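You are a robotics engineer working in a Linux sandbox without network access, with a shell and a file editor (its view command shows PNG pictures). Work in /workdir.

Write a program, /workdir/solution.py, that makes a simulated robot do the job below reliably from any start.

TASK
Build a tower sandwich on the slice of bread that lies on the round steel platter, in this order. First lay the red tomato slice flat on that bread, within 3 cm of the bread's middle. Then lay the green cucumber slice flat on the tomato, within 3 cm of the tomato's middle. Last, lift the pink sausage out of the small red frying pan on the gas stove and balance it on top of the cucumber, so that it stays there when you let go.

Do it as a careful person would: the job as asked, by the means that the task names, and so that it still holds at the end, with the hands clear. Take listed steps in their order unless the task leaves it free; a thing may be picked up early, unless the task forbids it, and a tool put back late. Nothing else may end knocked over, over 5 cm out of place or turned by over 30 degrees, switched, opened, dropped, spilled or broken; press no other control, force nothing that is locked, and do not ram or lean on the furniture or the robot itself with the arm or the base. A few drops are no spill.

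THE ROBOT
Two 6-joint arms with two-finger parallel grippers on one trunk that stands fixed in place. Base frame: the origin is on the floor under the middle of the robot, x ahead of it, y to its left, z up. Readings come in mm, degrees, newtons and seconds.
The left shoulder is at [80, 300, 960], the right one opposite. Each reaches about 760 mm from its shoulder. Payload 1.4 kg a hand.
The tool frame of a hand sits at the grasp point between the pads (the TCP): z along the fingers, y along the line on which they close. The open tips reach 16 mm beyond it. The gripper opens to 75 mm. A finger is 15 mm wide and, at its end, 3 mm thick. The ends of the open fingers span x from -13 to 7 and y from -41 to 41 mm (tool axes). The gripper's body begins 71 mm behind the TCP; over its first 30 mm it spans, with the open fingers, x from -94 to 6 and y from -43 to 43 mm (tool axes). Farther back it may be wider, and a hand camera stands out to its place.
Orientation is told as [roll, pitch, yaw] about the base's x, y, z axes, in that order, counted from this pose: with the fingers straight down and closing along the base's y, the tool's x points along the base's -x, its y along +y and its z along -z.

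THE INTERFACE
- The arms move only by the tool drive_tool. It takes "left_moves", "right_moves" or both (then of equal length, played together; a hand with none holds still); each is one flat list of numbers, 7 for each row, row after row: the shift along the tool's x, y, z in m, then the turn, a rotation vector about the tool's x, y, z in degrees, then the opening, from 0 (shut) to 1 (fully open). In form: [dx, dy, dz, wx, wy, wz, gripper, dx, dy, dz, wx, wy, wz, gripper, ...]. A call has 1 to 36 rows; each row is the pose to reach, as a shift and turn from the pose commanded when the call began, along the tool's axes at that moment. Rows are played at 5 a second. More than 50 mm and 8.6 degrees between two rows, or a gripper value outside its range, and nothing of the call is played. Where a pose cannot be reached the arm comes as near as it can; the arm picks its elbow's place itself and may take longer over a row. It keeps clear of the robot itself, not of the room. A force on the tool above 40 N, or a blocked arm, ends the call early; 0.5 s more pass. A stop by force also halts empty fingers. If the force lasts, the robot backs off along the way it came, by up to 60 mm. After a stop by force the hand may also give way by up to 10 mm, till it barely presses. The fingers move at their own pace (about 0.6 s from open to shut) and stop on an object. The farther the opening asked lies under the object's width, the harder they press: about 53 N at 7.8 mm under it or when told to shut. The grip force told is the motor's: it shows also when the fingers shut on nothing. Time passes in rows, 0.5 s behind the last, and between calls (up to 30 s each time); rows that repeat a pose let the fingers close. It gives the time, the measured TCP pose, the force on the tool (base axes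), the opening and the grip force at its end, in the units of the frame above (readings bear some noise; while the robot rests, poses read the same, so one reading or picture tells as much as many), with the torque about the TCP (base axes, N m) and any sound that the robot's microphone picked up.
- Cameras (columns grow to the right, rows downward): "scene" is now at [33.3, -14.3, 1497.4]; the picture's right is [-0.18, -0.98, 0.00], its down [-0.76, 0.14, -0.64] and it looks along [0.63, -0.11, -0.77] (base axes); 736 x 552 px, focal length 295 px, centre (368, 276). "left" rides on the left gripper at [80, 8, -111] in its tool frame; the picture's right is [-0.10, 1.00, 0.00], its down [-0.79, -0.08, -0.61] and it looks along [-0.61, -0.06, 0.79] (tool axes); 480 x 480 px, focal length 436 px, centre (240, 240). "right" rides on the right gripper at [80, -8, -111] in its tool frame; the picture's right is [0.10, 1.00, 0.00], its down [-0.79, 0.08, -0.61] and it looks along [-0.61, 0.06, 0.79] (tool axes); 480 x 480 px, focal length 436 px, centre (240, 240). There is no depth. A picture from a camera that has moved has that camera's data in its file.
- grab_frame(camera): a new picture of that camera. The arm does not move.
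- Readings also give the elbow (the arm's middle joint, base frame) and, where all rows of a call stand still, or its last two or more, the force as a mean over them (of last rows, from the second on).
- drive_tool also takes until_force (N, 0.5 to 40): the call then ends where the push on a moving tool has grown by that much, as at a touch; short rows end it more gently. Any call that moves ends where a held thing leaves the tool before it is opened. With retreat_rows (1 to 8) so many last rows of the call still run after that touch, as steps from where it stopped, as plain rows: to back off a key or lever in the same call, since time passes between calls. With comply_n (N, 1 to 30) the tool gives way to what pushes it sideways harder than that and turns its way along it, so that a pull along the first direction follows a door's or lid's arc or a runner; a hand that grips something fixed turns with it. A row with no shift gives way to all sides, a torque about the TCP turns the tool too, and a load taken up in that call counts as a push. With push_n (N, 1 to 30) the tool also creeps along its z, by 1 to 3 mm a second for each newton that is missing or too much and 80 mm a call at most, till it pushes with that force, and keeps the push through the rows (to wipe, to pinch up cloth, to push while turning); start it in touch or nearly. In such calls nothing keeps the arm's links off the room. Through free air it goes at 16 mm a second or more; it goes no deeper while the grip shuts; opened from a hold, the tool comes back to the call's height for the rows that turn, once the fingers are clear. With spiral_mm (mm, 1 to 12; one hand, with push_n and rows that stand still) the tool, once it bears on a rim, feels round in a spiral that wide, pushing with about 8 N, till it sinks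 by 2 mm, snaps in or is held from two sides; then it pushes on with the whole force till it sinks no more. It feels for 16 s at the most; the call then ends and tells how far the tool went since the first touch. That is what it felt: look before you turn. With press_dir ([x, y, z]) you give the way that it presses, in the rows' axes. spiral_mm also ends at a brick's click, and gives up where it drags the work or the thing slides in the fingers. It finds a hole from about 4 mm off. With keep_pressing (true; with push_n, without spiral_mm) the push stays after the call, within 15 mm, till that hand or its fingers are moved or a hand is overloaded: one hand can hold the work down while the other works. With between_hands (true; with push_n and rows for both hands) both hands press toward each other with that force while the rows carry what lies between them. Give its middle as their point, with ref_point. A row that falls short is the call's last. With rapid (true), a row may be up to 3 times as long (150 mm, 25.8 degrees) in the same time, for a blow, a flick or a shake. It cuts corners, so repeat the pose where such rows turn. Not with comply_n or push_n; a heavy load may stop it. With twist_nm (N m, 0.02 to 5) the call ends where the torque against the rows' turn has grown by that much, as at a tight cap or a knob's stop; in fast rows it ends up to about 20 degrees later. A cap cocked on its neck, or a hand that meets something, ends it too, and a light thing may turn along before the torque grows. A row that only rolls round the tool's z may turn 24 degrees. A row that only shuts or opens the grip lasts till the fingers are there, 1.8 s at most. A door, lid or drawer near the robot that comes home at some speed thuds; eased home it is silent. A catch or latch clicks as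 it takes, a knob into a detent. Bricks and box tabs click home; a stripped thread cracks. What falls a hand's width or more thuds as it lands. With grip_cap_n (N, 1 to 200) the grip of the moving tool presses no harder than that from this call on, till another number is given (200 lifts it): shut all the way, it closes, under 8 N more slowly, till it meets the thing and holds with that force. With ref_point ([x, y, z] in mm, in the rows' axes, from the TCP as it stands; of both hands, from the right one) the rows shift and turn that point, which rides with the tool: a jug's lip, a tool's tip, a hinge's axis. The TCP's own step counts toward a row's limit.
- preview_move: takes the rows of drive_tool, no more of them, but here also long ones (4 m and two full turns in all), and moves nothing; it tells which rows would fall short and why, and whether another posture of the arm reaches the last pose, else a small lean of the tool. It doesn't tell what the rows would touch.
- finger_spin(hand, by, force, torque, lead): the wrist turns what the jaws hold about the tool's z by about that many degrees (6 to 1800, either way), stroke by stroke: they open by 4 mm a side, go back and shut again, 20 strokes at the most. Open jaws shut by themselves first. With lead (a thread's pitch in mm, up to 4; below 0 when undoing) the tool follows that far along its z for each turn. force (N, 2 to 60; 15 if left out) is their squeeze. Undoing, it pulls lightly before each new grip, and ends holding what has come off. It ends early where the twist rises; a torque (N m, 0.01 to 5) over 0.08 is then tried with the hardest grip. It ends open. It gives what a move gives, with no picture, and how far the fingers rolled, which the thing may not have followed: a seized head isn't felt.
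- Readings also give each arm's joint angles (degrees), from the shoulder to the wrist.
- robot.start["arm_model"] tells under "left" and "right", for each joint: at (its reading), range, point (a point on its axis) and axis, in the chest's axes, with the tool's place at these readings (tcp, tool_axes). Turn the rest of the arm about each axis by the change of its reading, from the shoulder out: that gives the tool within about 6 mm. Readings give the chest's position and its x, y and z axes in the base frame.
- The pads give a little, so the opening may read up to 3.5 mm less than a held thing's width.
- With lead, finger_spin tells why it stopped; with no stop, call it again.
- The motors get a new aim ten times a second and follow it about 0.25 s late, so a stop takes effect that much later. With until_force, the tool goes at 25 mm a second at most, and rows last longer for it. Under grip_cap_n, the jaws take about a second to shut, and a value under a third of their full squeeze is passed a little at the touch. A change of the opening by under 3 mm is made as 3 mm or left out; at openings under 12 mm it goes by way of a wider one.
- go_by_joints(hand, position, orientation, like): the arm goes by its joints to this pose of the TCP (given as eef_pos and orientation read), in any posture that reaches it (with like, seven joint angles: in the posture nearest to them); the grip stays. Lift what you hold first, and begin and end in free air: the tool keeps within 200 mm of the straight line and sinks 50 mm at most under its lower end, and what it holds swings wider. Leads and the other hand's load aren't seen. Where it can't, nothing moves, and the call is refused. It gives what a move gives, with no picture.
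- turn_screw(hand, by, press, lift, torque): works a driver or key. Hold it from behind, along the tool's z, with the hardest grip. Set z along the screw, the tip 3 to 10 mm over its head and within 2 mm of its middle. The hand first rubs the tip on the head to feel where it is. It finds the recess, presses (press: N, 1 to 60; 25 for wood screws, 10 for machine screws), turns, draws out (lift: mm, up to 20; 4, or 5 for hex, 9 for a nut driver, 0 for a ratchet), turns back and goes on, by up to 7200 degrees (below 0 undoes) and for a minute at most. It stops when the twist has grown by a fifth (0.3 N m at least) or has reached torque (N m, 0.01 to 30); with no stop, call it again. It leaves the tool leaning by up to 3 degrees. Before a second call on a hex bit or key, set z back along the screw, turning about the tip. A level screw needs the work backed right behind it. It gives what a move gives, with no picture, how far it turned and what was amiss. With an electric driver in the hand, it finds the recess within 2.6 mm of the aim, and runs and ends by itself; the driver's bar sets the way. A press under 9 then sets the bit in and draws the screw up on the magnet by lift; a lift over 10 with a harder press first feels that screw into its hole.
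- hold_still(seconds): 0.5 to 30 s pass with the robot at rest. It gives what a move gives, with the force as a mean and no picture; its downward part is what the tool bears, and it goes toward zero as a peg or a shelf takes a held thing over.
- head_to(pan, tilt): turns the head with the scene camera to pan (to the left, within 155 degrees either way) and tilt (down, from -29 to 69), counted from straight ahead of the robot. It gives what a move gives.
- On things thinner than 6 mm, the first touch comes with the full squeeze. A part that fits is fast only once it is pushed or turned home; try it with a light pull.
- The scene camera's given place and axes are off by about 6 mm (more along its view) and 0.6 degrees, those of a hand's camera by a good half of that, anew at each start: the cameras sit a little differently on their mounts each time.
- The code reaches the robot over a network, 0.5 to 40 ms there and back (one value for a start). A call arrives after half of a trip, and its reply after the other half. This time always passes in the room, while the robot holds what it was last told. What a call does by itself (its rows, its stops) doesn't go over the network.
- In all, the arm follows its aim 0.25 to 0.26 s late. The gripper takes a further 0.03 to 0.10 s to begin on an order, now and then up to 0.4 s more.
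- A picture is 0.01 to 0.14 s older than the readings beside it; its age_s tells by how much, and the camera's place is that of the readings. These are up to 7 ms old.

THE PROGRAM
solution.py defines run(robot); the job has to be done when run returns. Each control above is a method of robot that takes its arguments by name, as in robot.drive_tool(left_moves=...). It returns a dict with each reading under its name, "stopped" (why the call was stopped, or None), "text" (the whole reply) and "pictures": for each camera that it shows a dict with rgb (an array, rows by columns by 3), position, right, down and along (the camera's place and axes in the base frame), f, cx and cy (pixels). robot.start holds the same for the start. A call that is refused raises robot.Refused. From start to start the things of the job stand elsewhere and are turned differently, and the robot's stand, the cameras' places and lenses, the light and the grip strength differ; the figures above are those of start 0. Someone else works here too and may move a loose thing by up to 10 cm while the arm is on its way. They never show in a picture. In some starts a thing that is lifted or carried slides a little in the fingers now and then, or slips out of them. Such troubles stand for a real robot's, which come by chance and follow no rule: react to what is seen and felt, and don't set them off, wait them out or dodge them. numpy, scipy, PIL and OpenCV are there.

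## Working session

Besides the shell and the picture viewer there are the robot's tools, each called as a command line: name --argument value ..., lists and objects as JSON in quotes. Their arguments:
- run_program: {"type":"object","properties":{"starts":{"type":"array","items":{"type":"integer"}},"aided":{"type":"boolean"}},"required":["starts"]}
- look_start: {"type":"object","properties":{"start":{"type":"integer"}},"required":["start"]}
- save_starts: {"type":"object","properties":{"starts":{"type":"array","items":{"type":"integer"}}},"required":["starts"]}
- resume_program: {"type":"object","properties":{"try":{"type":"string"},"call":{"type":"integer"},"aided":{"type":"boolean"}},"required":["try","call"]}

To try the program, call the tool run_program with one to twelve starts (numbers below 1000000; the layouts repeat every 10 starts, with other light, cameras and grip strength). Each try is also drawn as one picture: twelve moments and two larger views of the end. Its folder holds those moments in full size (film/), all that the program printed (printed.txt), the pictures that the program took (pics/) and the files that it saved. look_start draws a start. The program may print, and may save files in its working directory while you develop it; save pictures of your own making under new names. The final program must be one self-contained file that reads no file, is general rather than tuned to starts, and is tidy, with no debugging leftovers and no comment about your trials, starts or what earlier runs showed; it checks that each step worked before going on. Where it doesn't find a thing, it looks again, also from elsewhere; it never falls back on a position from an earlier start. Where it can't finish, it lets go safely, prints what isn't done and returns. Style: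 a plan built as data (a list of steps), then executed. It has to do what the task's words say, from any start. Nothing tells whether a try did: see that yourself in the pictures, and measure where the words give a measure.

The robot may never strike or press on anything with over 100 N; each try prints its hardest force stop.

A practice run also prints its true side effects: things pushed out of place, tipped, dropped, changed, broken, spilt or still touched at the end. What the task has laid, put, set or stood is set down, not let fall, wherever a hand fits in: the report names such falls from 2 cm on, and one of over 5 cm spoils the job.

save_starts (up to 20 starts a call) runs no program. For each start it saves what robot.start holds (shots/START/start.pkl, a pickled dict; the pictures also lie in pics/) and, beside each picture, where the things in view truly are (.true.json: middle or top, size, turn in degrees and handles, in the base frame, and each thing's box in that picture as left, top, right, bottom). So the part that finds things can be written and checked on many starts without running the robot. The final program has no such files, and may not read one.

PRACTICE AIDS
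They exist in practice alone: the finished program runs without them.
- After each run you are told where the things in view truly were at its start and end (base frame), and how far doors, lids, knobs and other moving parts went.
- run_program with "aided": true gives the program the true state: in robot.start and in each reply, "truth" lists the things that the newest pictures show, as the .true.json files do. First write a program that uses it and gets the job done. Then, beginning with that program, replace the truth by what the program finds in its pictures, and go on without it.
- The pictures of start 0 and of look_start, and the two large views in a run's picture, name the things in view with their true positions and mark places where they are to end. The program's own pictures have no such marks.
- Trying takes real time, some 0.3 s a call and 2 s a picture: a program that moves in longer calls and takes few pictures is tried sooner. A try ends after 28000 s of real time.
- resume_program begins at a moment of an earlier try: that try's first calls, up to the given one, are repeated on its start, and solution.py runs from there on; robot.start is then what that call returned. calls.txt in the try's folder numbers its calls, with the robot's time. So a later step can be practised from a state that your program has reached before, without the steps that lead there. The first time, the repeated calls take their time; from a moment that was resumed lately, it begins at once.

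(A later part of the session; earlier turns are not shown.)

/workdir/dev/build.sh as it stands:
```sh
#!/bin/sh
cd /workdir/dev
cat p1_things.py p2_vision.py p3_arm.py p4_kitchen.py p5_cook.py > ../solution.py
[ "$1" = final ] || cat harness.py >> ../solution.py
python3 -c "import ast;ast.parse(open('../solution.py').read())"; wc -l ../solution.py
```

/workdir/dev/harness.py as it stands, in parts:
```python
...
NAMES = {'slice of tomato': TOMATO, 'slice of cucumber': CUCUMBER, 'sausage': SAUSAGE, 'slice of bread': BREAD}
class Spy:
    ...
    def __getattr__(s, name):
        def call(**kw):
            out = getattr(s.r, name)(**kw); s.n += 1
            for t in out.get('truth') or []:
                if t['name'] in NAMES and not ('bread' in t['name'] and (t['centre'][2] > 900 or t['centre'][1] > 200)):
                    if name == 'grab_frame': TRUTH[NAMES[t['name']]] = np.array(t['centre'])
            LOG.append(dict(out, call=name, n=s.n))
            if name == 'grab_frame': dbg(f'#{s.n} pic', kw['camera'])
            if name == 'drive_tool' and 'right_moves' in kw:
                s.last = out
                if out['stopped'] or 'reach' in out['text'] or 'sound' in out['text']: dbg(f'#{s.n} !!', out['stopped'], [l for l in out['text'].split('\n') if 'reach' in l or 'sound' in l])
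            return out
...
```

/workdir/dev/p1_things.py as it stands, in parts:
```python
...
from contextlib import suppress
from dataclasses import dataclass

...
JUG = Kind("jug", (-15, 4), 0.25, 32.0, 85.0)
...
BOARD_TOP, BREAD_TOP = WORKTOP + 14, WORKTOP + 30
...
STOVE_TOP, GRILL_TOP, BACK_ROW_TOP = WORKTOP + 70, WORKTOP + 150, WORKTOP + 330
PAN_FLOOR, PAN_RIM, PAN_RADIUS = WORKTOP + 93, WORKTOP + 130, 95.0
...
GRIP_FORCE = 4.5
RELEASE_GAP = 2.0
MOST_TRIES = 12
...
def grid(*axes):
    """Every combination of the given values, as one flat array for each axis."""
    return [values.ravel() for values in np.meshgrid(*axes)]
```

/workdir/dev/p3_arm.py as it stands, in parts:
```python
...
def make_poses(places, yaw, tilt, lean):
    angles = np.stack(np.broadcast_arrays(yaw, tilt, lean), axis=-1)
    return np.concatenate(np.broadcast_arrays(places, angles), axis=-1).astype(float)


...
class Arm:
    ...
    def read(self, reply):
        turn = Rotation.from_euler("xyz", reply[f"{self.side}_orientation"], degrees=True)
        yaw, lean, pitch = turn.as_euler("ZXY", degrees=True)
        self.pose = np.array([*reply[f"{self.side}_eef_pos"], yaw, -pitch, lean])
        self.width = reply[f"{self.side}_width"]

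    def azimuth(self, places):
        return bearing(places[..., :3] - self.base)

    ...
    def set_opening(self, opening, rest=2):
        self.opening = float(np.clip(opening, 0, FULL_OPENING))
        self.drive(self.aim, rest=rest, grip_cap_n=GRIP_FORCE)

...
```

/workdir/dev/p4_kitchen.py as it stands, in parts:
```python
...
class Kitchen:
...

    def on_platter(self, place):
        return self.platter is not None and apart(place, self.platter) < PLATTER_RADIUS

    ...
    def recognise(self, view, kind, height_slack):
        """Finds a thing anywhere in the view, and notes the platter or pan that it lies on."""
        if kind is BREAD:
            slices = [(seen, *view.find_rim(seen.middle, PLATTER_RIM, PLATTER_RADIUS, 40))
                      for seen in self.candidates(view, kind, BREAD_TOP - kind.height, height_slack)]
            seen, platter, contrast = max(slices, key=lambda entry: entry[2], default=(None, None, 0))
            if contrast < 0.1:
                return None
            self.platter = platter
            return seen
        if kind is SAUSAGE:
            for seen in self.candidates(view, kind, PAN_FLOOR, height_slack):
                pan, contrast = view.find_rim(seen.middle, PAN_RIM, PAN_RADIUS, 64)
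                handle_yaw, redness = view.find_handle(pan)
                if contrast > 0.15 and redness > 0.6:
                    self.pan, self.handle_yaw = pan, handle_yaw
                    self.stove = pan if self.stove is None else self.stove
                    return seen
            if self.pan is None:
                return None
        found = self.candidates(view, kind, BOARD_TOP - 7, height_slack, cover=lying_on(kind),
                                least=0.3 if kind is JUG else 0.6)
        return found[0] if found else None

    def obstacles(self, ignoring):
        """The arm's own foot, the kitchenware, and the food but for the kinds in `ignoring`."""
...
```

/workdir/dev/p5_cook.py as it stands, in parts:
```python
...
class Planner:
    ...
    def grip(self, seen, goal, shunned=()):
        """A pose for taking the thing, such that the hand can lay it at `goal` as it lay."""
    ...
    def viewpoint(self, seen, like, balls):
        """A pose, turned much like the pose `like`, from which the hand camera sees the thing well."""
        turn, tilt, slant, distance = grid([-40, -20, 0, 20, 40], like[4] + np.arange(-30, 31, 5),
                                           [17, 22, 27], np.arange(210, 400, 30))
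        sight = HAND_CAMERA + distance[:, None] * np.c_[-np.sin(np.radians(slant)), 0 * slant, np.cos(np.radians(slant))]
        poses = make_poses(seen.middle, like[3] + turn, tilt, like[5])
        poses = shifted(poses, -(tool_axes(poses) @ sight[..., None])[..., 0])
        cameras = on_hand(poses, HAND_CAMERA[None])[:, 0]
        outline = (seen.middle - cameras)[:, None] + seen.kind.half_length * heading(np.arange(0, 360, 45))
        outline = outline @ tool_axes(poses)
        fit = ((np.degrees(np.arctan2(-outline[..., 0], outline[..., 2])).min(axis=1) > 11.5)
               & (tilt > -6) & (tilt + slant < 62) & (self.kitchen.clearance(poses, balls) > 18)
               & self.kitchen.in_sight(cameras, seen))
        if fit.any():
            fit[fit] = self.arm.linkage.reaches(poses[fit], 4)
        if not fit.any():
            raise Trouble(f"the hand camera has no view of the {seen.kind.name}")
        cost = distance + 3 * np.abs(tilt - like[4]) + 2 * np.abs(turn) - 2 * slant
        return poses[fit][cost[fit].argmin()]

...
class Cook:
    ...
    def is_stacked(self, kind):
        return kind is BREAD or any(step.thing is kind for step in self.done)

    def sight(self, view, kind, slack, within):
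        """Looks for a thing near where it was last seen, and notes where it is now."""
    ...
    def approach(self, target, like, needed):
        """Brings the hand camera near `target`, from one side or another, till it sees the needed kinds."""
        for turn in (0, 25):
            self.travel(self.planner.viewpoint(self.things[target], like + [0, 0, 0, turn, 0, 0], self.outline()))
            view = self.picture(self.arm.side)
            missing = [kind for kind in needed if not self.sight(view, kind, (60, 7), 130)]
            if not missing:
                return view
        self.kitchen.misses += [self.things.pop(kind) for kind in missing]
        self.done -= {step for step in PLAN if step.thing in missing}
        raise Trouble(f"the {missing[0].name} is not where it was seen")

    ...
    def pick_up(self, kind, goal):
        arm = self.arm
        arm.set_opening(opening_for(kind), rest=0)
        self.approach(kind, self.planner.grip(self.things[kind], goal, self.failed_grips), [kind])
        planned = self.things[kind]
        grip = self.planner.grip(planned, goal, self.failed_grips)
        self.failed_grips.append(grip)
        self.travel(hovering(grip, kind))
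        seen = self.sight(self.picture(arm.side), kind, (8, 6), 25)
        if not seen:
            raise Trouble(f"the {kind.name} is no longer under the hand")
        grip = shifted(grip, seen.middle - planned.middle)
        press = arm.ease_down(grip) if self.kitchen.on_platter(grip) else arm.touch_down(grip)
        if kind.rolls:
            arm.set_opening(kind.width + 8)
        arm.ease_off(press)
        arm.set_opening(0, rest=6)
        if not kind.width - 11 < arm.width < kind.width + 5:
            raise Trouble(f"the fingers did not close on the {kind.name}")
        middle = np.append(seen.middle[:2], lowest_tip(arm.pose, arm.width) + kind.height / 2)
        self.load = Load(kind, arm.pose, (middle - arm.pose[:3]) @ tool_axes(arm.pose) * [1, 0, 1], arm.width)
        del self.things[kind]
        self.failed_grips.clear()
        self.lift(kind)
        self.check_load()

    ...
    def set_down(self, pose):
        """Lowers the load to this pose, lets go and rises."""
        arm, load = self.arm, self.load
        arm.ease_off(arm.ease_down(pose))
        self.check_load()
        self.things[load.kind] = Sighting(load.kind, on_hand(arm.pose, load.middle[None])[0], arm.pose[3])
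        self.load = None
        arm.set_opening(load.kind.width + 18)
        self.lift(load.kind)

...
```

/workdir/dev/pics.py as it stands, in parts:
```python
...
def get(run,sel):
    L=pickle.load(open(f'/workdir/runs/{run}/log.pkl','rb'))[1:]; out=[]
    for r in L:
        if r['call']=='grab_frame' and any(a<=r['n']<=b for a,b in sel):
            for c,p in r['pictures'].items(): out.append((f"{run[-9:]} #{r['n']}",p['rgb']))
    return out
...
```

```bash
cd /workdir/dev; cat res.py pics.py; python3 res.py 008 'DOWN|INSPECT|GRIP|OVER|sight' | head -120
```

```text
# compact results of a run number, from the logs
import sys,glob,pickle,re,numpy as np
def show(d,verbose):
    L=pickle.load(open(d+'/log.pkl','rb')); T={}
    for r in L:
        if r.get('call','grab_frame')!='grab_frame': continue
        for t in r.get('truth') or []:
            if 'bread' in t['name'] and (t['centre'][2]>900 or t['centre'][1]>200): continue
            T[t['name'].split()[-1]]=np.array(t['centre'])
    P=[l.strip() for l in open(d+'/printed.txt') if not l.startswith('The ')]
    try: e=' '.join(f"{a[:3]}{(T[a]-T[b]).astype(int).tolist()}" for a,b in(('tomato','bread'),('cucumber','tomato'),('sausage','cucumber')))
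    except KeyError: e='?'
    print(d.split('/')[-1],f"t{max(r.get('t',0) for r in L):.0f}",e,*[p[:110] for p in P],sep=' | ')
    if verbose:
        for l in open(d+'/debug.txt'):
            if re.match(verbose,l): print('   ',re.sub(r'\s+',' ',l.strip()).replace('.0,',',').replace('.0]',']')[:190])
for d in sorted(glob.glob(f'/workdir/runs/{sys.argv[1]}*'),key=lambda d:int(d.split('start')[-1])): show(d,sys.argv[2] if len(sys.argv)>2 else None)
# usage: pics.py run_dir out cols size n1 n2 ...   (call numbers as in debug.txt; a-b = range)
import sys,pickle,numpy as np
from PIL import Image,ImageDraw
def get(run,sel):
    L=pickle.load(open(f'/workdir/runs/{run}/log.pkl','rb'))[1:]; out=[]
    for r in L:
        if r['call']=='grab_frame' and any(a<=r['n']<=b for a,b in sel):
            for c,p in r['pictures'].items(): out.append((f"{run[-9:]} #{r['n']}",p['rgb']))
    return out
def sheet(items,cols,size,out='/workdir/view/a.png'):
    S=Image.new('RGB',(size*cols,size*((len(items)+cols-1)//cols)))
    for k,(t,a) in enumerate(items):
        im=Image.fromarray(a); im=im.resize((size,size*im.height//im.width)); ImageDraw.Draw(im).text((3,3),t,fill=(255,255,0)); S.paste(im,(k%cols*size,k//cols*size))
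    S.save(out)
if __name__=='__main__':
    sel=[(int(x.split('-')[0]),int(x.split('-')[-1])) for x in sys.argv[4:]]
    sheet(get(sys.argv[1],sel),int(sys.argv[2]),int(sys.argv[3]))
008_start0 | t205 | tom[3, -3, 11] cuc[0, -2, 7] sau[267, -316, 61] | Trouble with the sausage: the hand has no way to take the sausage where it lies. | Trouble with the sausage: the hand has no way to take the sausage where it lies. | Trouble with the sausage: the hand has no way to take the sausage where it lies. | Trouble with the sausage: the hand has no way to take the sausage where it lies. | Trouble with the sausage: the hand has no way to take the sausage where it lies. | Trouble with the sausage: the hand has no way to take the sausage where it lies. | Trouble with the sausage: the hand has no way to take the sausage where it lies. | Trouble with the sausage: the hand has no way to take the sausage where it lies. | Trouble with the sausage: the hand has no way to take the sausage where it lies. | Trouble with the sausage: the hand has no way to take the sausage where it lies. | Not done: the sausage does not lie on the cucumber slice.
    GRIP [ 405.1 -430.7 817.7 -20.7 9. 0. ]
    sight tomato slice [ 408.3 -434.8 799.8] y-33 m1.00 err[-1.7 4.2 -4.2]
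    GRIP [ 407.3 -434.5 812.7 -21.1 9. 0. ]
    sight tomato slice [ 409.9 -434.8 799.9] y-7 m1.00 err[-0.1 4.2 -4.1]
    DOWN [ 409.9 -434.9 815.5 -21.2 9.9 0.1] off [ 0.9 -0.4 2.7 -0. 0.9 0.1] press 4.9 tip 798.5 w 74.9 {'tom': [410, -439, 804]}
    sight bread [466.1 -29. 823.6] y86 m0.91 err[-1.9 -2. -0.4]
    OVER [465.9 -29.2 849.1 33.7 9.9 0.4] load [ 2. -0. 13.]
    sight bread [467.7 -29.2 824.5] y85 m0.79 err[-0.3 -2.2 0.5]
    OVER [471.5 -34.8 849.1 33.7 9.9 0.4] load [ 2.4 6.7 14. ]
    DOWN [470.8 -35.8 848.7 33.5 9.5 0.3] off [-0.7 -1. -0.4 -0.1 -0.4 -0.1] press 0.0 tip 831.6 w 48.0 {'tom': [471, -30, 836], 'bre': [468, -27, 824]}
    sight tomato slice [468.4 -31.9 831.7] y-3 m0.94 err[-2.6 -1.9 -3.3]
    sight bread [467.4 -27.2 823.4] y-3 m0.97 err[-0.6 -0.2 -0.6]
    INSPECT tomato slice True {'tom': [471, -30, 835], 'bre': [468, -27, 824]}
    GRIP [ 420. -217.3 820.3 73.1 12. 0. ]
    sight cucumber slice [ 415.5 -216.1 809.3] y29 m0.89 err[-4.5 3.9 -7.7]
    GRIP [ 414.9 -217.3 823.4 63.3 12. 0. ]
    sight cucumber slice [ 416.7 -217.1 810.2] y-15 m0.94 err[-3.3 2.9 -6.8]
    DOWN [ 416.4 -218. 830.4 63.3 12.5 -0.5] off [ 0.3 0.3 6.1 0. 0.5 -0.5] press 5.0 tip 813.0 w 66.9 {'cuc': [420, -220, 817]}
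    sight tomato slice [469.9 -31.1 828.5] y37 m0.94 err[-1.1 -1.1 -6.5]
    OVER [468. -32.2 857.3 33.2 12.3 -0.4] load [ 0.9 -0. 14.4]
    sight tomato slice [470.4 -33.2 830.5] y-19 m0.90 err[-0.6 -3.2 -4.5]
    OVER [472.3 -34.7 857.3 33.2 12.3 -0.4] load [ 4.4 2.5 16.4]
    DOWN [472.7 -34.3 857.8 32.9 12.6 -0.4] off [ 0.4 0.4 0.5 -0.3 0.3 0. ] press 0.0 tip 840.5 w 38.8 {'tom': [471, -30, 835], 'bre': [468, -27, 824], 'cuc': [471, -32, 843]}
    sight cucumber slice [470.5 -32.7 837.6] y-5 m0.78 err[-0.5 -0.7 -4.4]
    sight tomato slice [468.3 -32. 830.9] y13 m0.83 err[-2.7 -2. -4.1]
    sight bread [467.1 -27.9 824. ] y-2 m1.00 err[-0.9 -0.9 -0. ]
    INSPECT cucumber slice True {'tom': [471, -30, 835], 'bre': [468, -27, 824], 'cuc': [471, -32, 842]}
008_start2 | t423 | tom[-1, 2, 10] cuc[57, 29, -2] sau[-41, -45, 15] | Trouble with the sausage: the sausage is not in its place on the cucumber slice. | Trouble with the cucumber slice: the fingers did not close on the cucumber slice. | Trouble with the cucumber slice: the cucumber slice is no longer under the hand. | Trouble with the cucumber slice: the cucumber slice is not where it was seen. | Trouble with the cucumber slice: the cucumber slice is not where it was seen. | Trouble with the cucumber slice: the cucumber slice is not where it was seen. | Trouble with the cucumber slice: the hand has no way to take the cucumber slice where it lies. | Trouble with the cucumber slice: the hand has no way to take the cucumber slice where it lies. | Trouble with the cucumber slice: the hand has no way to take the cucumber slice where it lies. | Trouble with the cucumber slice: the hand has no way to take the cucumber slice where it lies. | Not done: the cucumber slice does not lie on the tomato slice. | Not done: the sausage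 does not lie on the cucumber slice.
    GRIP [ 354.4 -470. 823.3 -30. 0. 0. ]
    sight tomato slice [ 360. -491. 806.9] y-5 m0.92 err[-3. -3. 2.9]
    GRIP [ 360. -491. 818.9 -32.5 0. 0. ]
    sight tomato slice [ 358.6 -492.8 806.6] y17 m0.94 err[-4.4 -4.8 2.6]
    DOWN [ 358.6 -493.1 816.8 -32.6 1. -0.1] off [-0. -0.3 -1.8 -0.1 1. -0.1] press 5.8 tip 800.6 w 75.0 {'tom': [363, -488, 804]}
    sight bread [372.9 -24.8 827.8] y181 m0.85 err[4.9 2.2 3.8]
    OVER [372.8 -24.9 848.2 41.3 0.9 -0.2] load [ 0.1 0. 12.2]
    sight bread [374.1 -25.5 827.9] y1 m0.81 err[6.1 1.5 3.9]
    OVER [365.5 -24.7 848.2 41.3 0.9 -0.2] load [-5.7 -6.2 14.3]
    DOWN [366. -24.7 848.5 41.5 1.7 -0.2] off [ 0.5 -0. 0.3 0.2 0.8 0. ] press 0.0 tip 832.2 w 47.4 {'tom': [370, -26, 834], 'bre': [368, -27, 824]}
    sight tomato slice [373.6 -23.5 836.6] y50 m0.92 err[3.6 1.5 1.6]
    sight bread [373. -24. 828.7] y1 m1.00 err[5. 3. 4.7]
    INSPECT tomato slice True {'tom': [370, -25, 835], 'bre': [368, -27, 824]}
    GRIP [ 317.7 -206.3 823.1 20. 0. 0. ]
    sight cucumber slice [ 323.9 -221.4 815. ] y0 m1.00 err[ 3.9 -1.4 -2. ]
    GRIP [ 323.9 -221.4 828. 16.6 0. 0. ]
    sight cucumber slice [ 323.5 -222.6 815.2] y17 m0.97 err[ 3.5 -2.6 -1.8]
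    DOWN [ 323.8 -222.9 829.4 16.6 1. 0. ] off [ 0.3 -0.3 1.2 0. 1. 0. ] press 7.0 tip 813.3 w 66.5 {'cuc': [320, -220, 817]}
    sight tomato slice [373.8 -24.6 837.1] y3 m0.85 err[3.8 0.4 2.1]
    OVER [373.8 -24.5 856.2 41.3 1. -0.3] load [ 0.3 0. 13.2]
    sight tomato slice [375.1 -25.6 837. ] y99 m0.85 err[ 5.1 -0.6 2. ]
    OVER [373.4 -23.4 856.2 41.3 1. -0.3] load [ 0.4 -2.6 14.6]
    DOWN [373.7 -23.6 856.1 41.6 1.7 -0.3] off [ 0.3 -0.2 -0.1 0.3 0.7 0. ] press 0.0 tip 839.8 w 40.1 {'tom': [370, -26, 834], 'bre': [368, -27, 824], 'cuc': [371, -27, 841]}
    sight cucumber slice [374.2 -21.6 838.9] y10 m1.00 err[ 5.2 4.4 -2.1]
    sight tomato slice [370.6 -22.2 836.9] y43 m0.89 err[2.6 1.8 2.9]
    sight bread [372.3 -23.5 829.1] y1 m1.00 err[4.3 2.5 5.1]
    INSPECT cucumber slice True {'tom': [368, -24, 834], 'bre': [368, -26, 824], 'cuc': [369, -26, 841]}
    GRIP [ 632.5 -329. 909.5 -39.9 39. 0. ]
    sight sausage [ 636.3 -349.6 905.1] y138 m1.00 err[-1.7 -1.6 2.1]
    GRIP [ 631.7 -345.5 912.1 -42.1 42. 0. ]
    sight sausage [ 635.7 -352.5 905.3] y138 m1.00 err[-2.3 -4.5 2.3]
    DOWN [ 632.1 -349.1 910.4 -42.5 42.7 0.1] off [ 1. -0.8 -1.9 -0.5 0.7 0.1] press 5.7 tip 893.9 w 47.9 {'sau': [638, -348, 903]}
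    sight cucumber slice [377.8 -18.9 842.1] y-6 m0.92 err[8.8 7.1 1.1]
    OVER [374.3 -22. 862.5 41.5 42.7 -0.3] load [ 1.4 -0. 8.3]
    sight cucumber slice [379.1 -21.1 841.6] y-8 m0.64 err[10.1 4.9 0.6]
    OVER [374.9 -19.7 862.5 41.5 42.7 -0.3] load [ 4.5 -3.8 8.1]
    DOWN [375.1 -19.3 861. 41.5 43.2 -0.3] off [ 0.2 0.4 -1.5 0.1 0.5 0. ] press 0.0 tip 844.5 w 11.7 {'tom': [368, -24, 834], 'bre': [368, -26, 824], 'cuc': [418, 19, 832], 'sau': [377, -20, 85
    sight sausage [380.5 -19.3 850.5] y42 m0.92 err[2.5 0.7 1.5]
    sight cucumber slice [414.3 16.7 837.4] y10 m0.65 err[-3.7 -2.3 5.4]
    sight tomato slice [370.6 -22.5 836.1] y28 m0.91 err[3.6 1.5 2.1]
    sight bread [372.1 -23.9 828.5] y181 m0.96 err[4.1 2.1 4.5]
    INSPECT sausage False {'tom': [367, -24, 834], 'bre': [368, -26, 824], 'cuc': [418, 19, 832], 'sau': [378, -20, 849]}
    GRIP [423.8 40.2 823.9 23. 9. 0. ]
    sight cucumber slice [443.5 30.5 808. ] y13 m0.66 err[ 25.5 11.5 -24. ]
    GRIP [439.2 28.9 822.1 20.7 36. 0. ]
    sight cucumber slice [450.8 35.9 814.8] y36 m0.53 err[ 33.8 16.9 -17.2]
    DOWN [450.2 37.5 851.5 21. 39.4 1.3] off [ 3.7 3.2 22.7 0.2 3.4 1.3] press 7.2 tip 833.9 w 68.7 {'cuc': [428, 28, 832]}
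    GRIP [427.7 41.6 823.8 42.9 39. 0. ]
    sight cucumber slice [484.6 87.2 804.7] y22 m0.59 err[ 57.6 61.2 -27.3]
    GRIP [480.8 85.6 818.9 22.3 33. 0. ]
    sight cucumber slice None
    GRIP [428.2 41.4 823.7 42.8 39. 0. ]
    sight cucumber slice None
    sight cucumber slice None
    GRIP [427.7 41.6 823.8 42.9 39. 0. ]
    sight cucumber slice None
    sight cucumber slice None
    GRIP [432.4 47.7 824.1 -47.1 12. 0. ]
    sight cucumber slice None
    sight cucumber slice None
    GRIP [427.7 41.6 823.8 42.9 39. 0. ]
    sight cucumber slice [488. 90.9 803.5] y-2 m0.50 err[ 61. 64.9 -28.5]
    GRIP [427.4 41.9 823.8 42.9 39. 0. ]
    sight cucumber slice [486. 89. 803.9] y10 m0.60 err[ 59. 63. -28.1]
    GRIP [427.5 41.6 823.8 42.9 39. 0. ]
    sight cucumber slice [488.1 90.3 804. ] y6 m0.53 err[ 61.1 64.3 -28. ]
    GRIP [427.7 41.6 823.8 42.9 39. 0. ]
    sight cucumber slice [482.3 85.6 805.4] y-14 m0.56 err[ 55.3 59.6 -26.6]
008_start7 | t371 | tom[35, -20, 8] cuc[-53, -196, -17] sau[318, -128, 86] | Trouble with the tomato slice: the tomato slice is not in its place on the bread. | Trouble with the tomato slice: the tomato slice is not where it was seen. | Trouble with the tomato slice: the tomato slice is not where it was seen. | Trouble with the tomato slice: the tomato slice is not where it was seen. | Trouble with the tomato slice: the tomato slice is not where it was seen. | Trouble with the tomato slice: the tomato slice is not where it was seen. | Trouble with the tomato slice: the tomato slice is not where it was seen. | Trouble with the tomato slice: the tomato slice is not where it was seen. | Trouble with the tomato slice: the tomato slice is not where it was seen. | Trouble with the tomato slice: the tomato slice is not where it was seen. | Trouble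 with the tomato slice: the tomato slice is not where it was seen. | Trouble with the tomato slice: the tomato slice is no longer under the hand. | Not done: the tomato slice does not lie on the bread. | Not done: the cucumber slice does not lie on the tomato slice. | Not done: the sausage does not lie on the cucumber slice.
    GRIP [ 463.7 -437.7 824.6 1.3 15. 0. ]
    sight tomato slice [ 471.8 -441. 811.9] y18 m1.00 err[-1.2 -2. 7.9]
    GRIP [ 469.7 -441. 825.3 1.1 18. 0. ]
    sight tomato slice [ 470.8 -443.7 810.6] y-49 m0.94 err[-2.2 -4.7 6.6]
    DOWN [ 469.2 -444.2 818.9 1.1 18.5 -0.5] off [ 0.5 -0.5 -5.1 0. 0.5 -0.5] press 5.2 tip 801.2 w 74.9 {'tom': [473, -439, 804]}
    sight bread [420.2 34.2 832.2] y185 m0.91 err[ 2.2 11.2 8.2]
    OVER [419.4 33.7 849.7 42.8 18.7 -0.8] load [ 3.5 0. 13.3]
    sight bread None
    OVER [416.9 28.1 849.7 42.8 18.7 -0.8] load [-1.7 2.4 15.6]
    DOWN [427.8 29. 850.4 42.3 21.2 -2.4] off [10.9 0.9 0.7 -0.6 2.5 -1.7] press 0.0 tip 831.9 w 47.9 {'tom': [434, 22, 832], 'bre': [402, 41, 824]}
    sight tomato slice [421.8 35.4 842.7] y2 m1.00 err[-1.2 9.4 8.7]
    sight bread [389.7 68.8 828.3] y95 m0.51 err[ 1.7 22.8 2.3]
    INSPECT tomato slice False {'tom': [423, 26, 834], 'bre': [388, 46, 826]}
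    GRIP [437.8 27.7 824.6 -39.3 15. 0. ]
    sight tomato slice None
    sight tomato slice None
    GRIP [438. 27.9 824.6 -39.3 15. 0. ]
    sight tomato slice None
    sight tomato slice None
    GRIP [438.5 28.2 824.6 -39.3 15. 0. ]
    sight tomato slice None
    sight tomato slice None
```

```bash
cd /workdir/dev; grep -n "OVER\|DOWN" ../runs/008_start2/debug.txt | cut -c1-100 | head -12; awk '/OVER/{c++} c>=5' ../runs/008_start2/debug.txt | head -28 | cut -c1-200; echo; awk '/OVER/{c++} c>=1' ../runs/008_start7/debug.txt | head -32 | cut -c1-200
```

```text
31:DOWN [ 358.6 -493.1  816.8  -32.6    1.    -0.1] off [-0.  -0.3 -1.8 -0.1  1.  -0.1] press 5.8 ti
40:OVER [372.8 -24.9 848.2  41.3   0.9  -0.2] load [ 0.1  0.  12.2]
45:OVER [365.5 -24.7 848.2  41.3   0.9  -0.2] load [-5.7 -6.2 14.3]
56:DOWN [366.  -24.7 848.5  41.5   1.7  -0.2] off [ 0.5 -0.   0.3  0.2  0.8  0. ] press 0.0 tip 832.
96:DOWN [ 323.8 -222.9  829.4   16.6    1.     0. ] off [ 0.3 -0.3  1.2  0.   1.   0. ] press 7.0 ti
105:OVER [373.8 -24.5 856.2  41.3   1.   -0.3] load [ 0.3  0.  13.2]
110:OVER [373.4 -23.4 856.2  41.3   1.   -0.3] load [ 0.4 -2.6 14.6]
120:DOWN [373.7 -23.6 856.1  41.6   1.7  -0.3] off [ 0.3 -0.2 -0.1  0.3  0.7  0. ] press 0.0 tip 839
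161:DOWN [ 632.1 -349.1  910.4  -42.5   42.7    0.1] off [ 1.  -0.8 -1.9 -0.5  0.7  0.1] press 5.7 t
171:OVER [374.3 -22.  862.5  41.5  42.7  -0.3] load [ 1.4 -0.   8.3]
176:OVER [374.9 -19.7 862.5  41.5  42.7  -0.3] load [ 4.5 -3.8  8.1]
187:DOWN [375.1 -19.3 861.   41.5  43.2  -0.3] off [ 0.2  0.4 -1.5  0.1  0.5  0. ] press 0.0 tip 844
OVER [374.3 -22.  862.5  41.5  42.7  -0.3] load [ 1.4 -0.   8.3]
PATH 5 zmax 914.0
  #109 t148 at [358.9 -34.  908.2  41.2  42.2  -0.3] lag [-4.2 -2.4 -2.8] w 11.7 F [-1.6, -1.2, 0.0] 3.4
#110 pic right
sight cucumber slice [379.1 -21.1 841.6] y-8 m0.64 err[10.1  4.9  0.6]
OVER [374.9 -19.7 862.5  41.5  42.7  -0.3] load [ 4.5 -3.8  8.1]
  #111 t149 at [374.6 -19.9 879.2  41.5  42.4  -0.2] lag [-4.4 -2.7 -2.2] w 11.7 F [-5.9, -4.2, 0.8] 3.5
  #112 t149 at [376.5 -19.1 877.7  41.6  42.7  -0.2] lag [-2.7 -2.1 -0.7] w 11.7 F [-2.4, -0.8, 1.5] 3.2
  #113 t150 at [377.7 -17.2 878.8  41.6  43.3  -0.2] lag [-0.5  0.2  3.4] w 11.7 F [0.4, 0.3, 1.5] 3.5
  #114 t151 at [375.9 -19.1 874.8  41.6  43.1  -0.2] lag [-0.6 -0.3  2.4] w 11.7 F [0.7, 0.9, 1.1] 3.6
  #115 t152 at [375.3 -19.4 872.7  41.6  43.3  -0.2] lag [-0.5 -0.2  3.3] w 11.7 F [-0.1, 0.0, 2.7] 3.9
  #116 t152 at [375.  -19.8 869.   41.6  43.2  -0.2] lag [-0.6 -0.5  2.6] w 11.7 F [-0.5, 0.3, 2.0] 3.4
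  #117 t153 at [374.8 -19.1 865.8  41.5  43.3  -0.3] lag [-0.7  0.2  2.4] w 11.7 F [-0.3, -0.5, 1.6] 3.0
  #118 t154 at [375.8 -18.6 864.5  41.6  43.5  -0.2] lag [0.2 0.8 4.1] w 11.7 F [-0.4, -0.3, 2.0] 3.2
  #119 t154 at [375.1 -19.3 861.   41.5  43.2  -0.3] lag [-0.3  0.3  2.6] w 11.7 F [-0.4, 0.0, 1.7] 3.7
#120 pic right
DOWN [375.1 -19.3 861.   41.5  43.2  -0.3] off [ 0.2  0.4 -1.5  0.1  0.5  0. ] press 0.0 tip 844.5 w 11.7 {'tom': [368.0, -24.0, 834.0], 'bre': [368.0, -26.0, 824.0], 'cuc': [418.0, 19.0, 832.0], 'sau
  #121 t156 at [374.8 -19.7 860.5  41.5  43.2  -0.3] lag [-0.6 -0.1  2.1] w 36.7 F [0.5, 1.1, 0.8] 0.0
  #122 t158 at [361.8 -30.8 906.6  41.6  42.6  -0.3] lag [-2.2 -1.5 -6.3] w 36.7 F [0.4, 0.3, -2.0] 0.1
  #123 t159 at [361.8 -30.6 906.7  41.7  42.6  -0.3] lag [-2.2 -1.3 -6.2] w 74.8 F [1.0, 0.1, -3.3] 0.0
VIEW [350.6 -32.1 903.6  41.6   5.    0. ]
PATH 10 zmax 907.0
  #124 t162 at [350.2 -33.9 905.6  41.7   5.3  -0.2] lag [-0.4 -1.8  2. ] w 74.8 F [-5.8, -4.9, -2.1] 0.1
#125 pic right
sight sausage [380.5 -19.3 850.5] y42 m0.92 err[2.5 0.7 1.5]
sight cucumber slice [414.3  16.7 837.4] y10 m0.65 err[-3.7 -2.3  5.4]
sight tomato slice [370.6 -22.5 836.1] y28 m0.91 err[3.6 1.5 2.1]
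sight bread [372.1 -23.9 828.5] y181 m0.96 err[4.1 2.1 4.5]

OVER [419.4  33.7 849.7  42.8  18.7  -0.8] load [ 3.5  0.  13.3]
PATH 6 zmax 899.0
  #27 t44 at [415.4  31.  884.6  42.4  19.   -0.8] lag [-0.3  0.2  2.9] w 47.7 F [-4.5, -5.0, -1.1] 5.2
#28 pic right
sight bread None
OVER [416.9  28.1 849.7  42.8  18.7  -0.8] load [-1.7  2.4 15.6]
  #29 t44 at [416.7  30.7 870.4  43.2  19.   -0.7] lag [-0.4  2.6  7.5] w 47.7 F [-0.3, -0.7, 1.9] 5.7
  #30 t45 at [417.8  28.4 866.6  43.1  18.8  -0.7] lag [0.7 1.8 6.7] w 47.7 F [-1.0, 0.4, 1.0] 5.4
  #31 t46 at [416.4  27.5 862.   43.1  18.6  -0.8] lag [-0.1  1.1  5.1] w 47.7 F [-1.0, 0.6, 1.1] 5.1
  #32 t47 at [417.5  28.2 860.4  43.1  18.8  -0.8] lag [0.7 1.4 6.5] w 47.7 F [-0.3, -0.4, 1.2] 5.5
  #33 t48 at [417.4  28.4 857.9  43.1  18.8  -0.8] lag [1.  1.6 7. ] w 47.7 F [0.6, 0.0, 1.6] 5.0
  #34 t48 at [417.5  28.8 854.4  43.1  18.8  -0.8] lag [1.4 2.2 6.5] w 47.7 F [0.5, 0.0, 1.4] 5.3
  #35 t49 at [418.   28.6 853.1  43.1  18.9  -0.8] lag [2.  2.1 8.2] w 47.7 F [2.8, 2.8, 2.1] 5.2
  #36 t50 at [421.5  29.1 851.8  42.8  19.7  -1.1] lag [5.7 2.8 9.9] w 47.7 F [2.9, 1.0, 3.2] 5.7
  #37 t50 at [425.5  29.4 850.7  42.5  20.5  -2.1] lag [10.6  3.3 10.9] w 47.7 F [5.0, 2.6, 5.2] 6.1
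  #38 t51 at [427.8  29.  850.4  42.3  21.2  -2.4] lag [14.6  3.2 12.1] w 47.9 F [4.3, 2.7, 4.1] 6.3
#39 pic right
DOWN [427.8  29.  850.4  42.3  21.2  -2.4] off [10.9  0.9  0.7 -0.6  2.5 -1.7] press 0.0 tip 831.9 w 47.9 {'tom': [434.0, 22.0, 832.0], 'bre': [402.0, 41.0, 824.0]}
  #40 t52 at [422.5  27.9 845.6  42.7  20.3  -1.5] lag [9.3 2.1 7.3] w 73.7 F [0.3, -0.3, 1.8] 0.0
  #41 t54 at [409.1  21.  866.9  43.3  17.4  -1. ] lag [-0.4 -2.1 -9.4] w 73.7 F [2.1, 1.8, -1.1] 0.0
  #42 t55 at [409.1  21.  866.9  43.3  17.4  -1. ] lag [-0.4 -2.1 -9.4] w 73.7 F [1.4, 1.3, -0.2] 0.0
VIEW [394.1  20.6 904.5  43.3  10.    0. ]
PATH 6 zmax 905.0
  #43 t57 at [396.3  18.9 908.2  43.6  10.7  -0.3] lag [ 2.2 -1.7  3.7] w 73.7 F [-2.4, -2.8, -0.2] 0.0
#44 pic right
sight tomato slice [421.8  35.4 842.7] y2 m1.00 err[-1.2  9.4  8.7]
sight bread [389.7  68.8 828.3] y95 m0.51 err[ 1.7 22.8  2.3]
INSPECT tomato slice False {'tom': [423.0, 26.0, 834.0], 'bre': [388.0, 46.0, 826.0]}
  #45 t58 at [396.3  18.9 908.2  43.6  10.7  -0.3] lag [ 2.2 -1.7  3.7] w 73.7 F [-2.6, -2.8, -0.4] 0.1
  #46 t59 at [396.2  19.  908.2  43.6  10.7  -0.3] lag [ 2.1 -1.6  3.7] w 73.7 F [-2.0, -2.4, 0.3] 0.1
PATH 17 zmax 1020.0
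  #47 t63 at [ 265.1 -180.3 1019.5   30.1   -0.     0. ] lag [ 1.9  2.1 -0.5] w 73.7 F [2.1, 1.6, 1.6] 0.1
```

```bash
cd /workdir/dev; grep -n "pic right" ../runs/008_start2/debug.txt | head -20 | tr '\n' ' '; python3 pics.py 008_start2 3 480 88-125; python3 - <<'E'
import pickle
L=pickle.load(open('/workdir/runs/008_start2/log.pkl','rb'))[1:]
for r in L:
    if 100<=r['n']<=126:
        print(r['n'],r['call'],[(t['name'][-6:],t['centre'],t.get('size'),t.get('turn')) for t in r.get('truth') or [] if 'saus' in t['name'] or 'cuc' in t['name']])
print([t for t in L[119]['truth'] if 'saus' in t['name']])
E
```

```text
13:#7 pic right 18:#9 pic right 30:#20 pic right 38:#25 pic right 43:#27 pic right 55:#37 pic right 63:#42 pic right 79:#49 pic right 84:#51 pic right 95:#61 pic right 103:#66 pic right 108:#68 pic right 119:#77 pic right 127:#82 pic right 143:#89 pic right 148:#91 pic right 160:#102 pic right 169:#108 pic right 174:#110 pic right 186:#120 pic right 100 drive_tool [('cumber', [369.0, -26.0, 841.0], [42.0, 42.0, 6.0], None), ('ausage', [638.0, -348.0, 903.0], None, None)]
101 drive_tool [('cumber', [369.0, -26.0, 841.0], [42.0, 42.0, 6.0], None), ('ausage', [638.0, -348.0, 903.0], None, None)]
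102 grab_frame [('cumber', [369.0, -26.0, 841.0], [42.0, 42.0, 6.0], None), ('ausage', [638.0, -348.0, 903.0], None, None)]
103 drive_tool [('cumber', [369.0, -26.0, 841.0], [42.0, 42.0, 6.0], None), ('ausage', [635.0, -352.0, 903.0], None, None)]
104 drive_tool [('cumber', [369.0, -26.0, 841.0], [42.0, 42.0, 6.0], None), ('ausage', [634.0, -352.0, 903.0], None, None)]
105 drive_tool [('cumber', [369.0, -26.0, 841.0], [42.0, 42.0, 6.0], None), ('ausage', [635.0, -353.0, 904.0], None, None)]
106 drive_tool [('cumber', [369.0, -26.0, 841.0], [42.0, 42.0, 6.0], None), ('ausage', [621.0, -344.0, 936.0], None, None)]
107 drive_tool [('cumber', [369.0, -26.0, 841.0], [42.0, 42.0, 6.0], None), ('ausage', [333.0, -53.0, 904.0], None, None)]
108 grab_frame [('cumber', [369.0, -26.0, 841.0], [42.0, 42.0, 6.0], None), ('ausage', [333.0, -53.0, 904.0], None, None)]
109 drive_tool [('cumber', [369.0, -26.0, 841.0], [42.0, 42.0, 6.0], None), ('ausage', [360.0, -34.0, 899.0], None, None)]
110 grab_frame [('cumber', [369.0, -26.0, 841.0], [42.0, 42.0, 6.0], None), ('ausage', [360.0, -34.0, 899.0], None, None)]
111 drive_tool [('cumber', [369.0, -26.0, 841.0], [42.0, 42.0, 6.0], None), ('ausage', [376.0, -20.0, 869.0], None, None)]
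112 drive_tool [('cumber', [369.0, -26.0, 841.0], [42.0, 42.0, 6.0], None), ('ausage', [378.0, -19.0, 868.0], None, None)]
113 drive_tool [('cumber', [369.0, -26.0, 841.0], [42.0, 42.0, 6.0], None), ('ausage', [379.0, -18.0, 869.0], None, None)]
114 drive_tool [('cumber', [369.0, -26.0, 841.0], [42.0, 42.0, 6.0], None), ('ausage', [377.0, -19.0, 865.0], None, None)]
115 drive_tool [('cumber', [369.0, -26.0, 841.0], [42.0, 42.0, 6.0], None), ('ausage', [377.0, -20.0, 863.0], None, None)]
116 drive_tool [('cumber', [369.0, -26.0, 841.0], [42.0, 42.0, 6.0], None), ('ausage', [377.0, -20.0, 859.0], None, None)]
117 drive_tool [('cumber', [369.0, -26.0, 841.0], [42.0, 42.0, 6.0], None), ('ausage', [377.0, -20.0, 856.0], None, None)]
118 drive_tool [('cumber', [417.0, 18.0, 835.0], [42.0, 42.0, 6.0], None), ('ausage', [378.0, -19.0, 855.0], None, None)]
119 drive_tool [('cumber', [418.0, 19.0, 832.0], [42.0, 42.0, 6.0], None), ('ausage', [377.0, -20.0, 852.0], None, None)]
120 grab_frame [('cumber', [418.0, 19.0, 832.0], [42.0, 42.0, 6.0], None), ('ausage', [377.0, -20.0, 852.0], None, None)]
121 drive_tool [('cumber', [418.0, 19.0, 832.0], [42.0, 42.0, 6.0], None), ('ausage', [378.0, -20.0, 849.0], None, None)]
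122 drive_tool [('cumber', [418.0, 19.0, 832.0], [42.0, 42.0, 6.0], None), ('ausage', [378.0, -20.0, 849.0], None, None)]
123 drive_tool [('cumber', [418.0, 19.0, 832.0], [42.0, 42.0, 6.0], None), ('ausage', [378.0, -20.0, 849.0], None, None)]
124 drive_tool [('cumber', [418.0, 19.0, 832.0], [42.0, 42.0, 6.0], None), ('ausage', [378.0, -20.0, 849.0], None, None)]
125 grab_frame [('cumber', [418.0, 19.0, 832.0], [42.0, 42.0, 6.0], None), ('ausage', [378.0, -20.0, 849.0], None, None)]
126 drive_tool [('cumber', [418.0, 19.0, 832.0], [42.0, 42.0, 6.0], None), ('ausage', [378.0, -20.0, 849.0], None, None)]
[{'name': 'sausage', 'centre': [377.0, -20.0, 852.0], 'corners': [[356.0, -50.0, 847.0], [410.0, -2.0, 849.0], [398.0, 10.0, 854.0], [345.0, -37.0, 851.0]], 'top_z': 867.0}]
```

View /workdir/view/a.png

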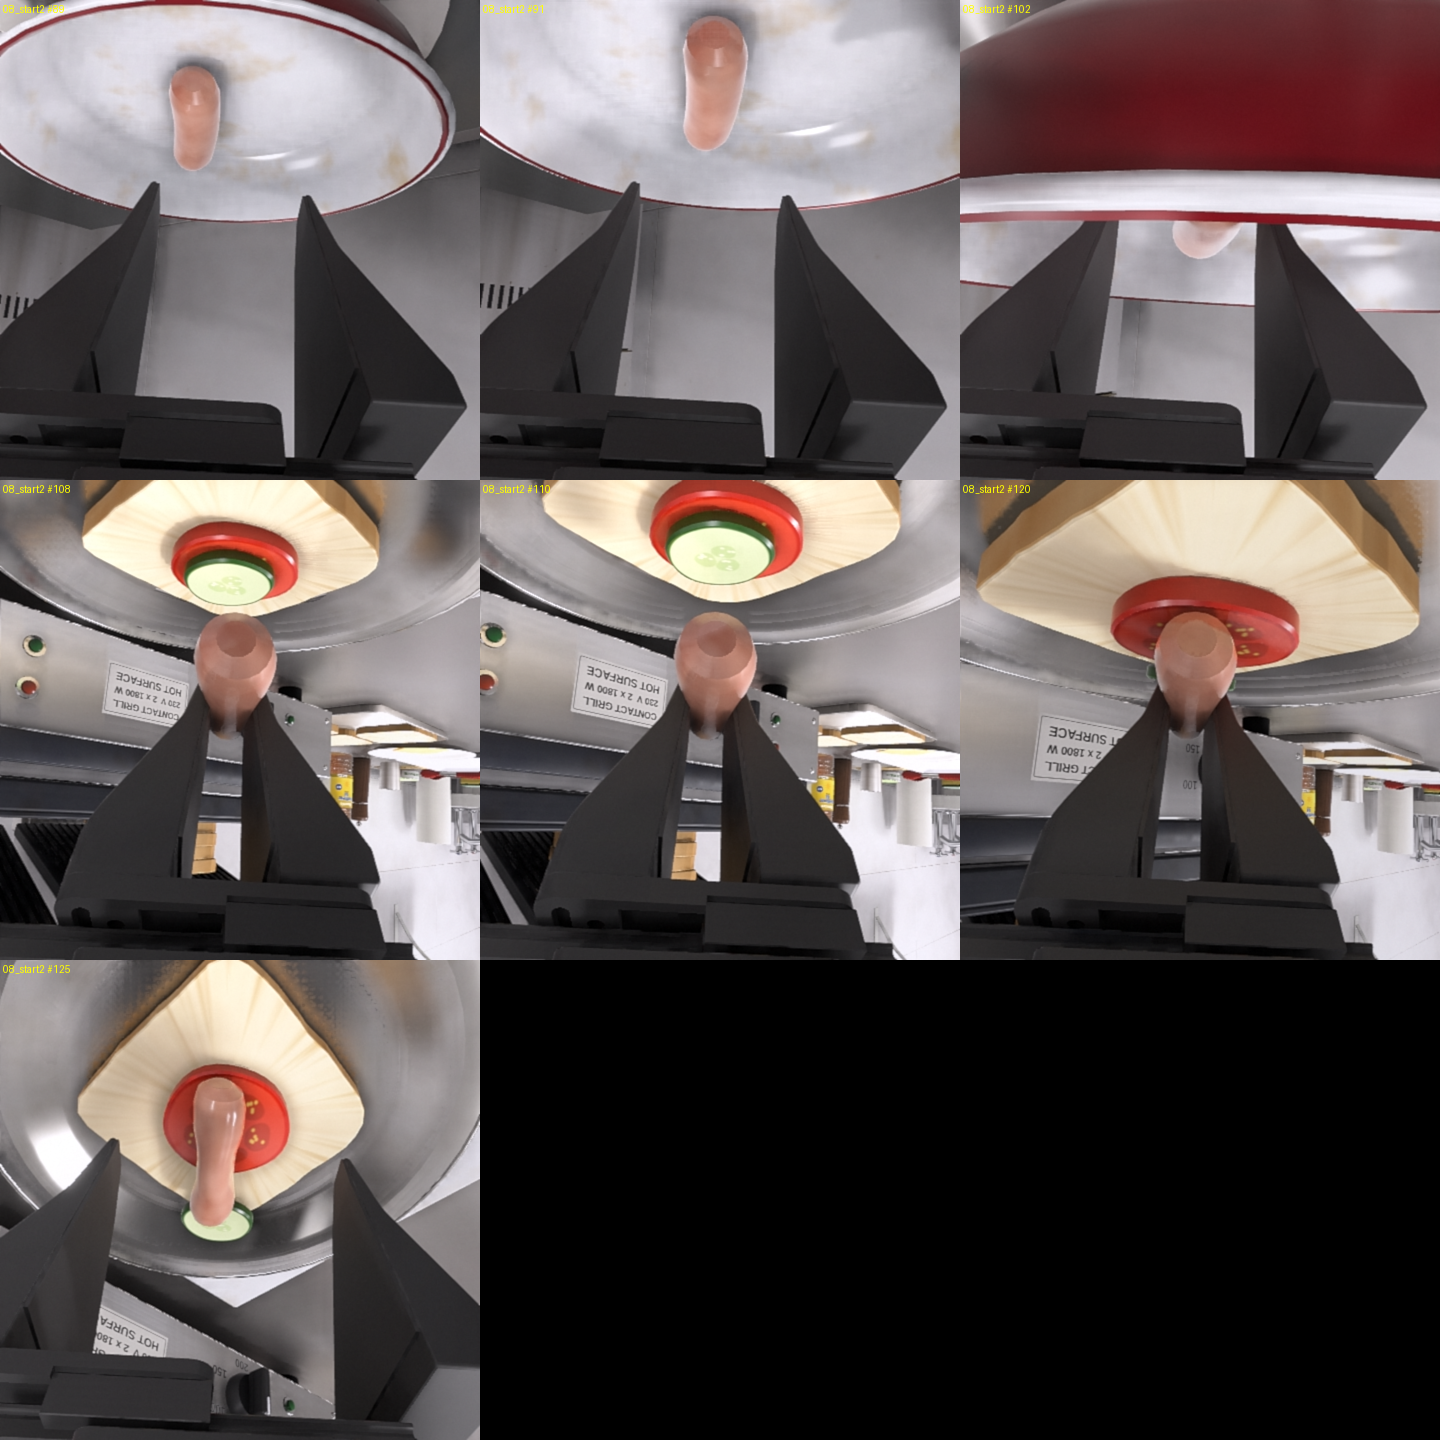

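```bash
cd /workdir/dev; python3 - <<'E'
import re
def sub(f,a,b,n=1):
    s=open(f).read(); assert s.count(a)>=1,(f,a); open(f,'w').write(s.replace(a,b) if n==0 else s.replace(a,b,n))
sub('p1_things.py','RELEASE_GAP = 2.0','RELEASE_GAP = 8.0')
# first look no longer needs a grip
sub('p5_cook.py','''        self.approach(kind, self.planner.grip(self.things[kind], goal, self.failed_grips), [kind])
''','''        self.approach(kind, make_poses(np.zeros(3), arm.azimuth(self.things[kind].middle), 10.0, 0.0), [kind])
''')
sub('p5_cook.py','''grid([-40, -20, 0, 20, 40], like[4] + np.arange(-30, 31, 5),''','''grid([-40, -20, 0, 20, 40], like[4] + np.arange(-40, 41, 5),''')
sub('p5_cook.py','''if not self.sight(view, kind, (60, 7), 130)]''','''if not self.sight(view, kind, (60, 7 if self.is_stacked(kind) else 25), 130)]''')
sub('p5_cook.py','''        arm.set_opening(load.kind.width + 18)
        self.lift''','''        arm.set_opening(load.kind.width + 6, rest=4)
        arm.set_opening(load.kind.width + 18)
        self.lift''')
sub('p4_kitchen.py','''        return found[0] if found else None

''','''        return self.settled(view, found[0]) if found else None

    def settled(self, view, seen):
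        """Slides a sighting along its line of sight onto the first raised support that this meets."""
        ray = seen.middle - view.origin
        for foot, holds in ((PAN_FLOOR, self.in_pan), (STOVE_TOP, self.on_stove), (BREAD_TOP, self.on_platter)):
            place = view.origin + ray * (foot + seen.kind.height / 2 - view.origin[2]) / ray[2]
            if seen.kind is not JUG and holds(place):
                return replace(seen, middle=place)
        return seen

''')
sub('p4_kitchen.py','''    def on_platter(self, place):''','''    def on_stove(self, place):
        return self.stove is not None and place[0] > self.stove[0] - 138 and -330 < place[1] - self.stove[1] < 150

    def on_platter(self, place):''')
sub('p1_things.py','import dataclass','import dataclass, replace')
sub('harness.py',"if name == 'grab_frame': TRUTH[NAMES[t['name']]] = np.array(t['centre'])","TRUTH[NAMES[t['name']]] = np.array(t['centre'])")
sub('res.py',"        if r.get('call','grab_frame')!='grab_frame': continue\n","")
E
cat t_plan.py; ./build.sh
```

```text
import pickle,time,sys
exec(''.join(open(f).read() for f in ('p1_things.py','p2_vision.py','p3_arm.py','p4_kitchen.py','p5_cook.py')))
np.set_printoptions(suppress=True,precision=0,linewidth=220)
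class R: pass
TOM=[(410,-439),(452,-552),(363,-488),(360,-377),(491,-456),(412,-505),(381,-441),(473,-439),(224,-364),(343,-414)]
OFF=[(0,0),(0,0),(-100,0),(-100,0),(0,50),(0,0),(-50,50),(-50,50),(-150,50),(-100,0)]
def world(s):
    r=R(); r.start=pickle.load(open(f'../shots/{s}/start.pkl','rb')); c=Cook(r); o=np.array([*OFF[s%10],0.]); K=c.kitchen
    K.platter=o+[468,-25,837]; K.pan=K.stove=o+[728,-328,930]; K.handle_yaw=173
    for k,p,y in((BREAD,o+[468,-27,829],0),(TOMATO,np.array([*TOM[s%10],804.]),0),(CUCUMBER,o+[420,-220,817],0),(SAUSAGE,o+[738,-348,903],-41),(JUG,o+[452,-680,862],0)): c.things[k]=Sighting(k,p,y)
    return c
def sim(c,verbose=True):
    P=c.planner; a=c.arm
    def go(g):
        p=P.path(g,c.outline()); a.pose=a.aim=g; return f'{max(q[2] for q in p):.0f}'
    for st in PLAN:
        t0=time.time(); a.pose=a.aim=make_poses(a.base+235*heading(-88)+UP*1020,-88,0,0); a.width=opening_for(st.thing); o=[]
        try:
            goal=top_of(c.things[st.base]); g=P.grip(c.things[st.thing],goal); o+=['grip',g]
            v=P.viewpoint(c.things[st.thing],g,c.outline()); o+=['view',(v-g)[:5],go(v),go(hovering(g,st.thing))]
            c.load=Load(st.thing,g,pinch_point(g[4])+(UP*st.thing.height/2)@tool_axes(g),st.thing.width); del c.things[st.thing]; a.width=st.thing.width
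            l=P.lay(st.thing,goal,g); o+=['lay',l[3].round()]
            v=P.viewpoint(c.things[st.base],l,c.outline()); o+=['view',(v-l)[:5],go(v),go(hovering(l,st.thing))]
            c.load=None; c.things[st.thing]=Sighting(st.thing,goal+UP*st.thing.height/2,l[3]); a.width=75
            v=P.viewpoint(c.things[st.thing],make_poses(goal,l[3],5.,0.),c.outline()); o+=['insp',v[4],go(v)]
            az=np.clip(a.azimuth(a.pose),-40,30); go(make_poses(a.base+235*heading(az)+UP*1020,az,0.,0.))
        except Trouble as e:
            o+=['TROUBLE',e]; c.load=None; c.things[st.thing]=Sighting(st.thing,goal+UP*st.thing.height/2,0)
        if verbose or 'TROUBLE' in [x for x in o if isinstance(x,str)]: print(st.thing.name[:3],*o,f'{time.time()-t0:.1f}s')
if __name__=='__main__':
  for s in (0,1,2,4,7,8): print('layout',s); sim(world(s))
1009 ../solution.py
```

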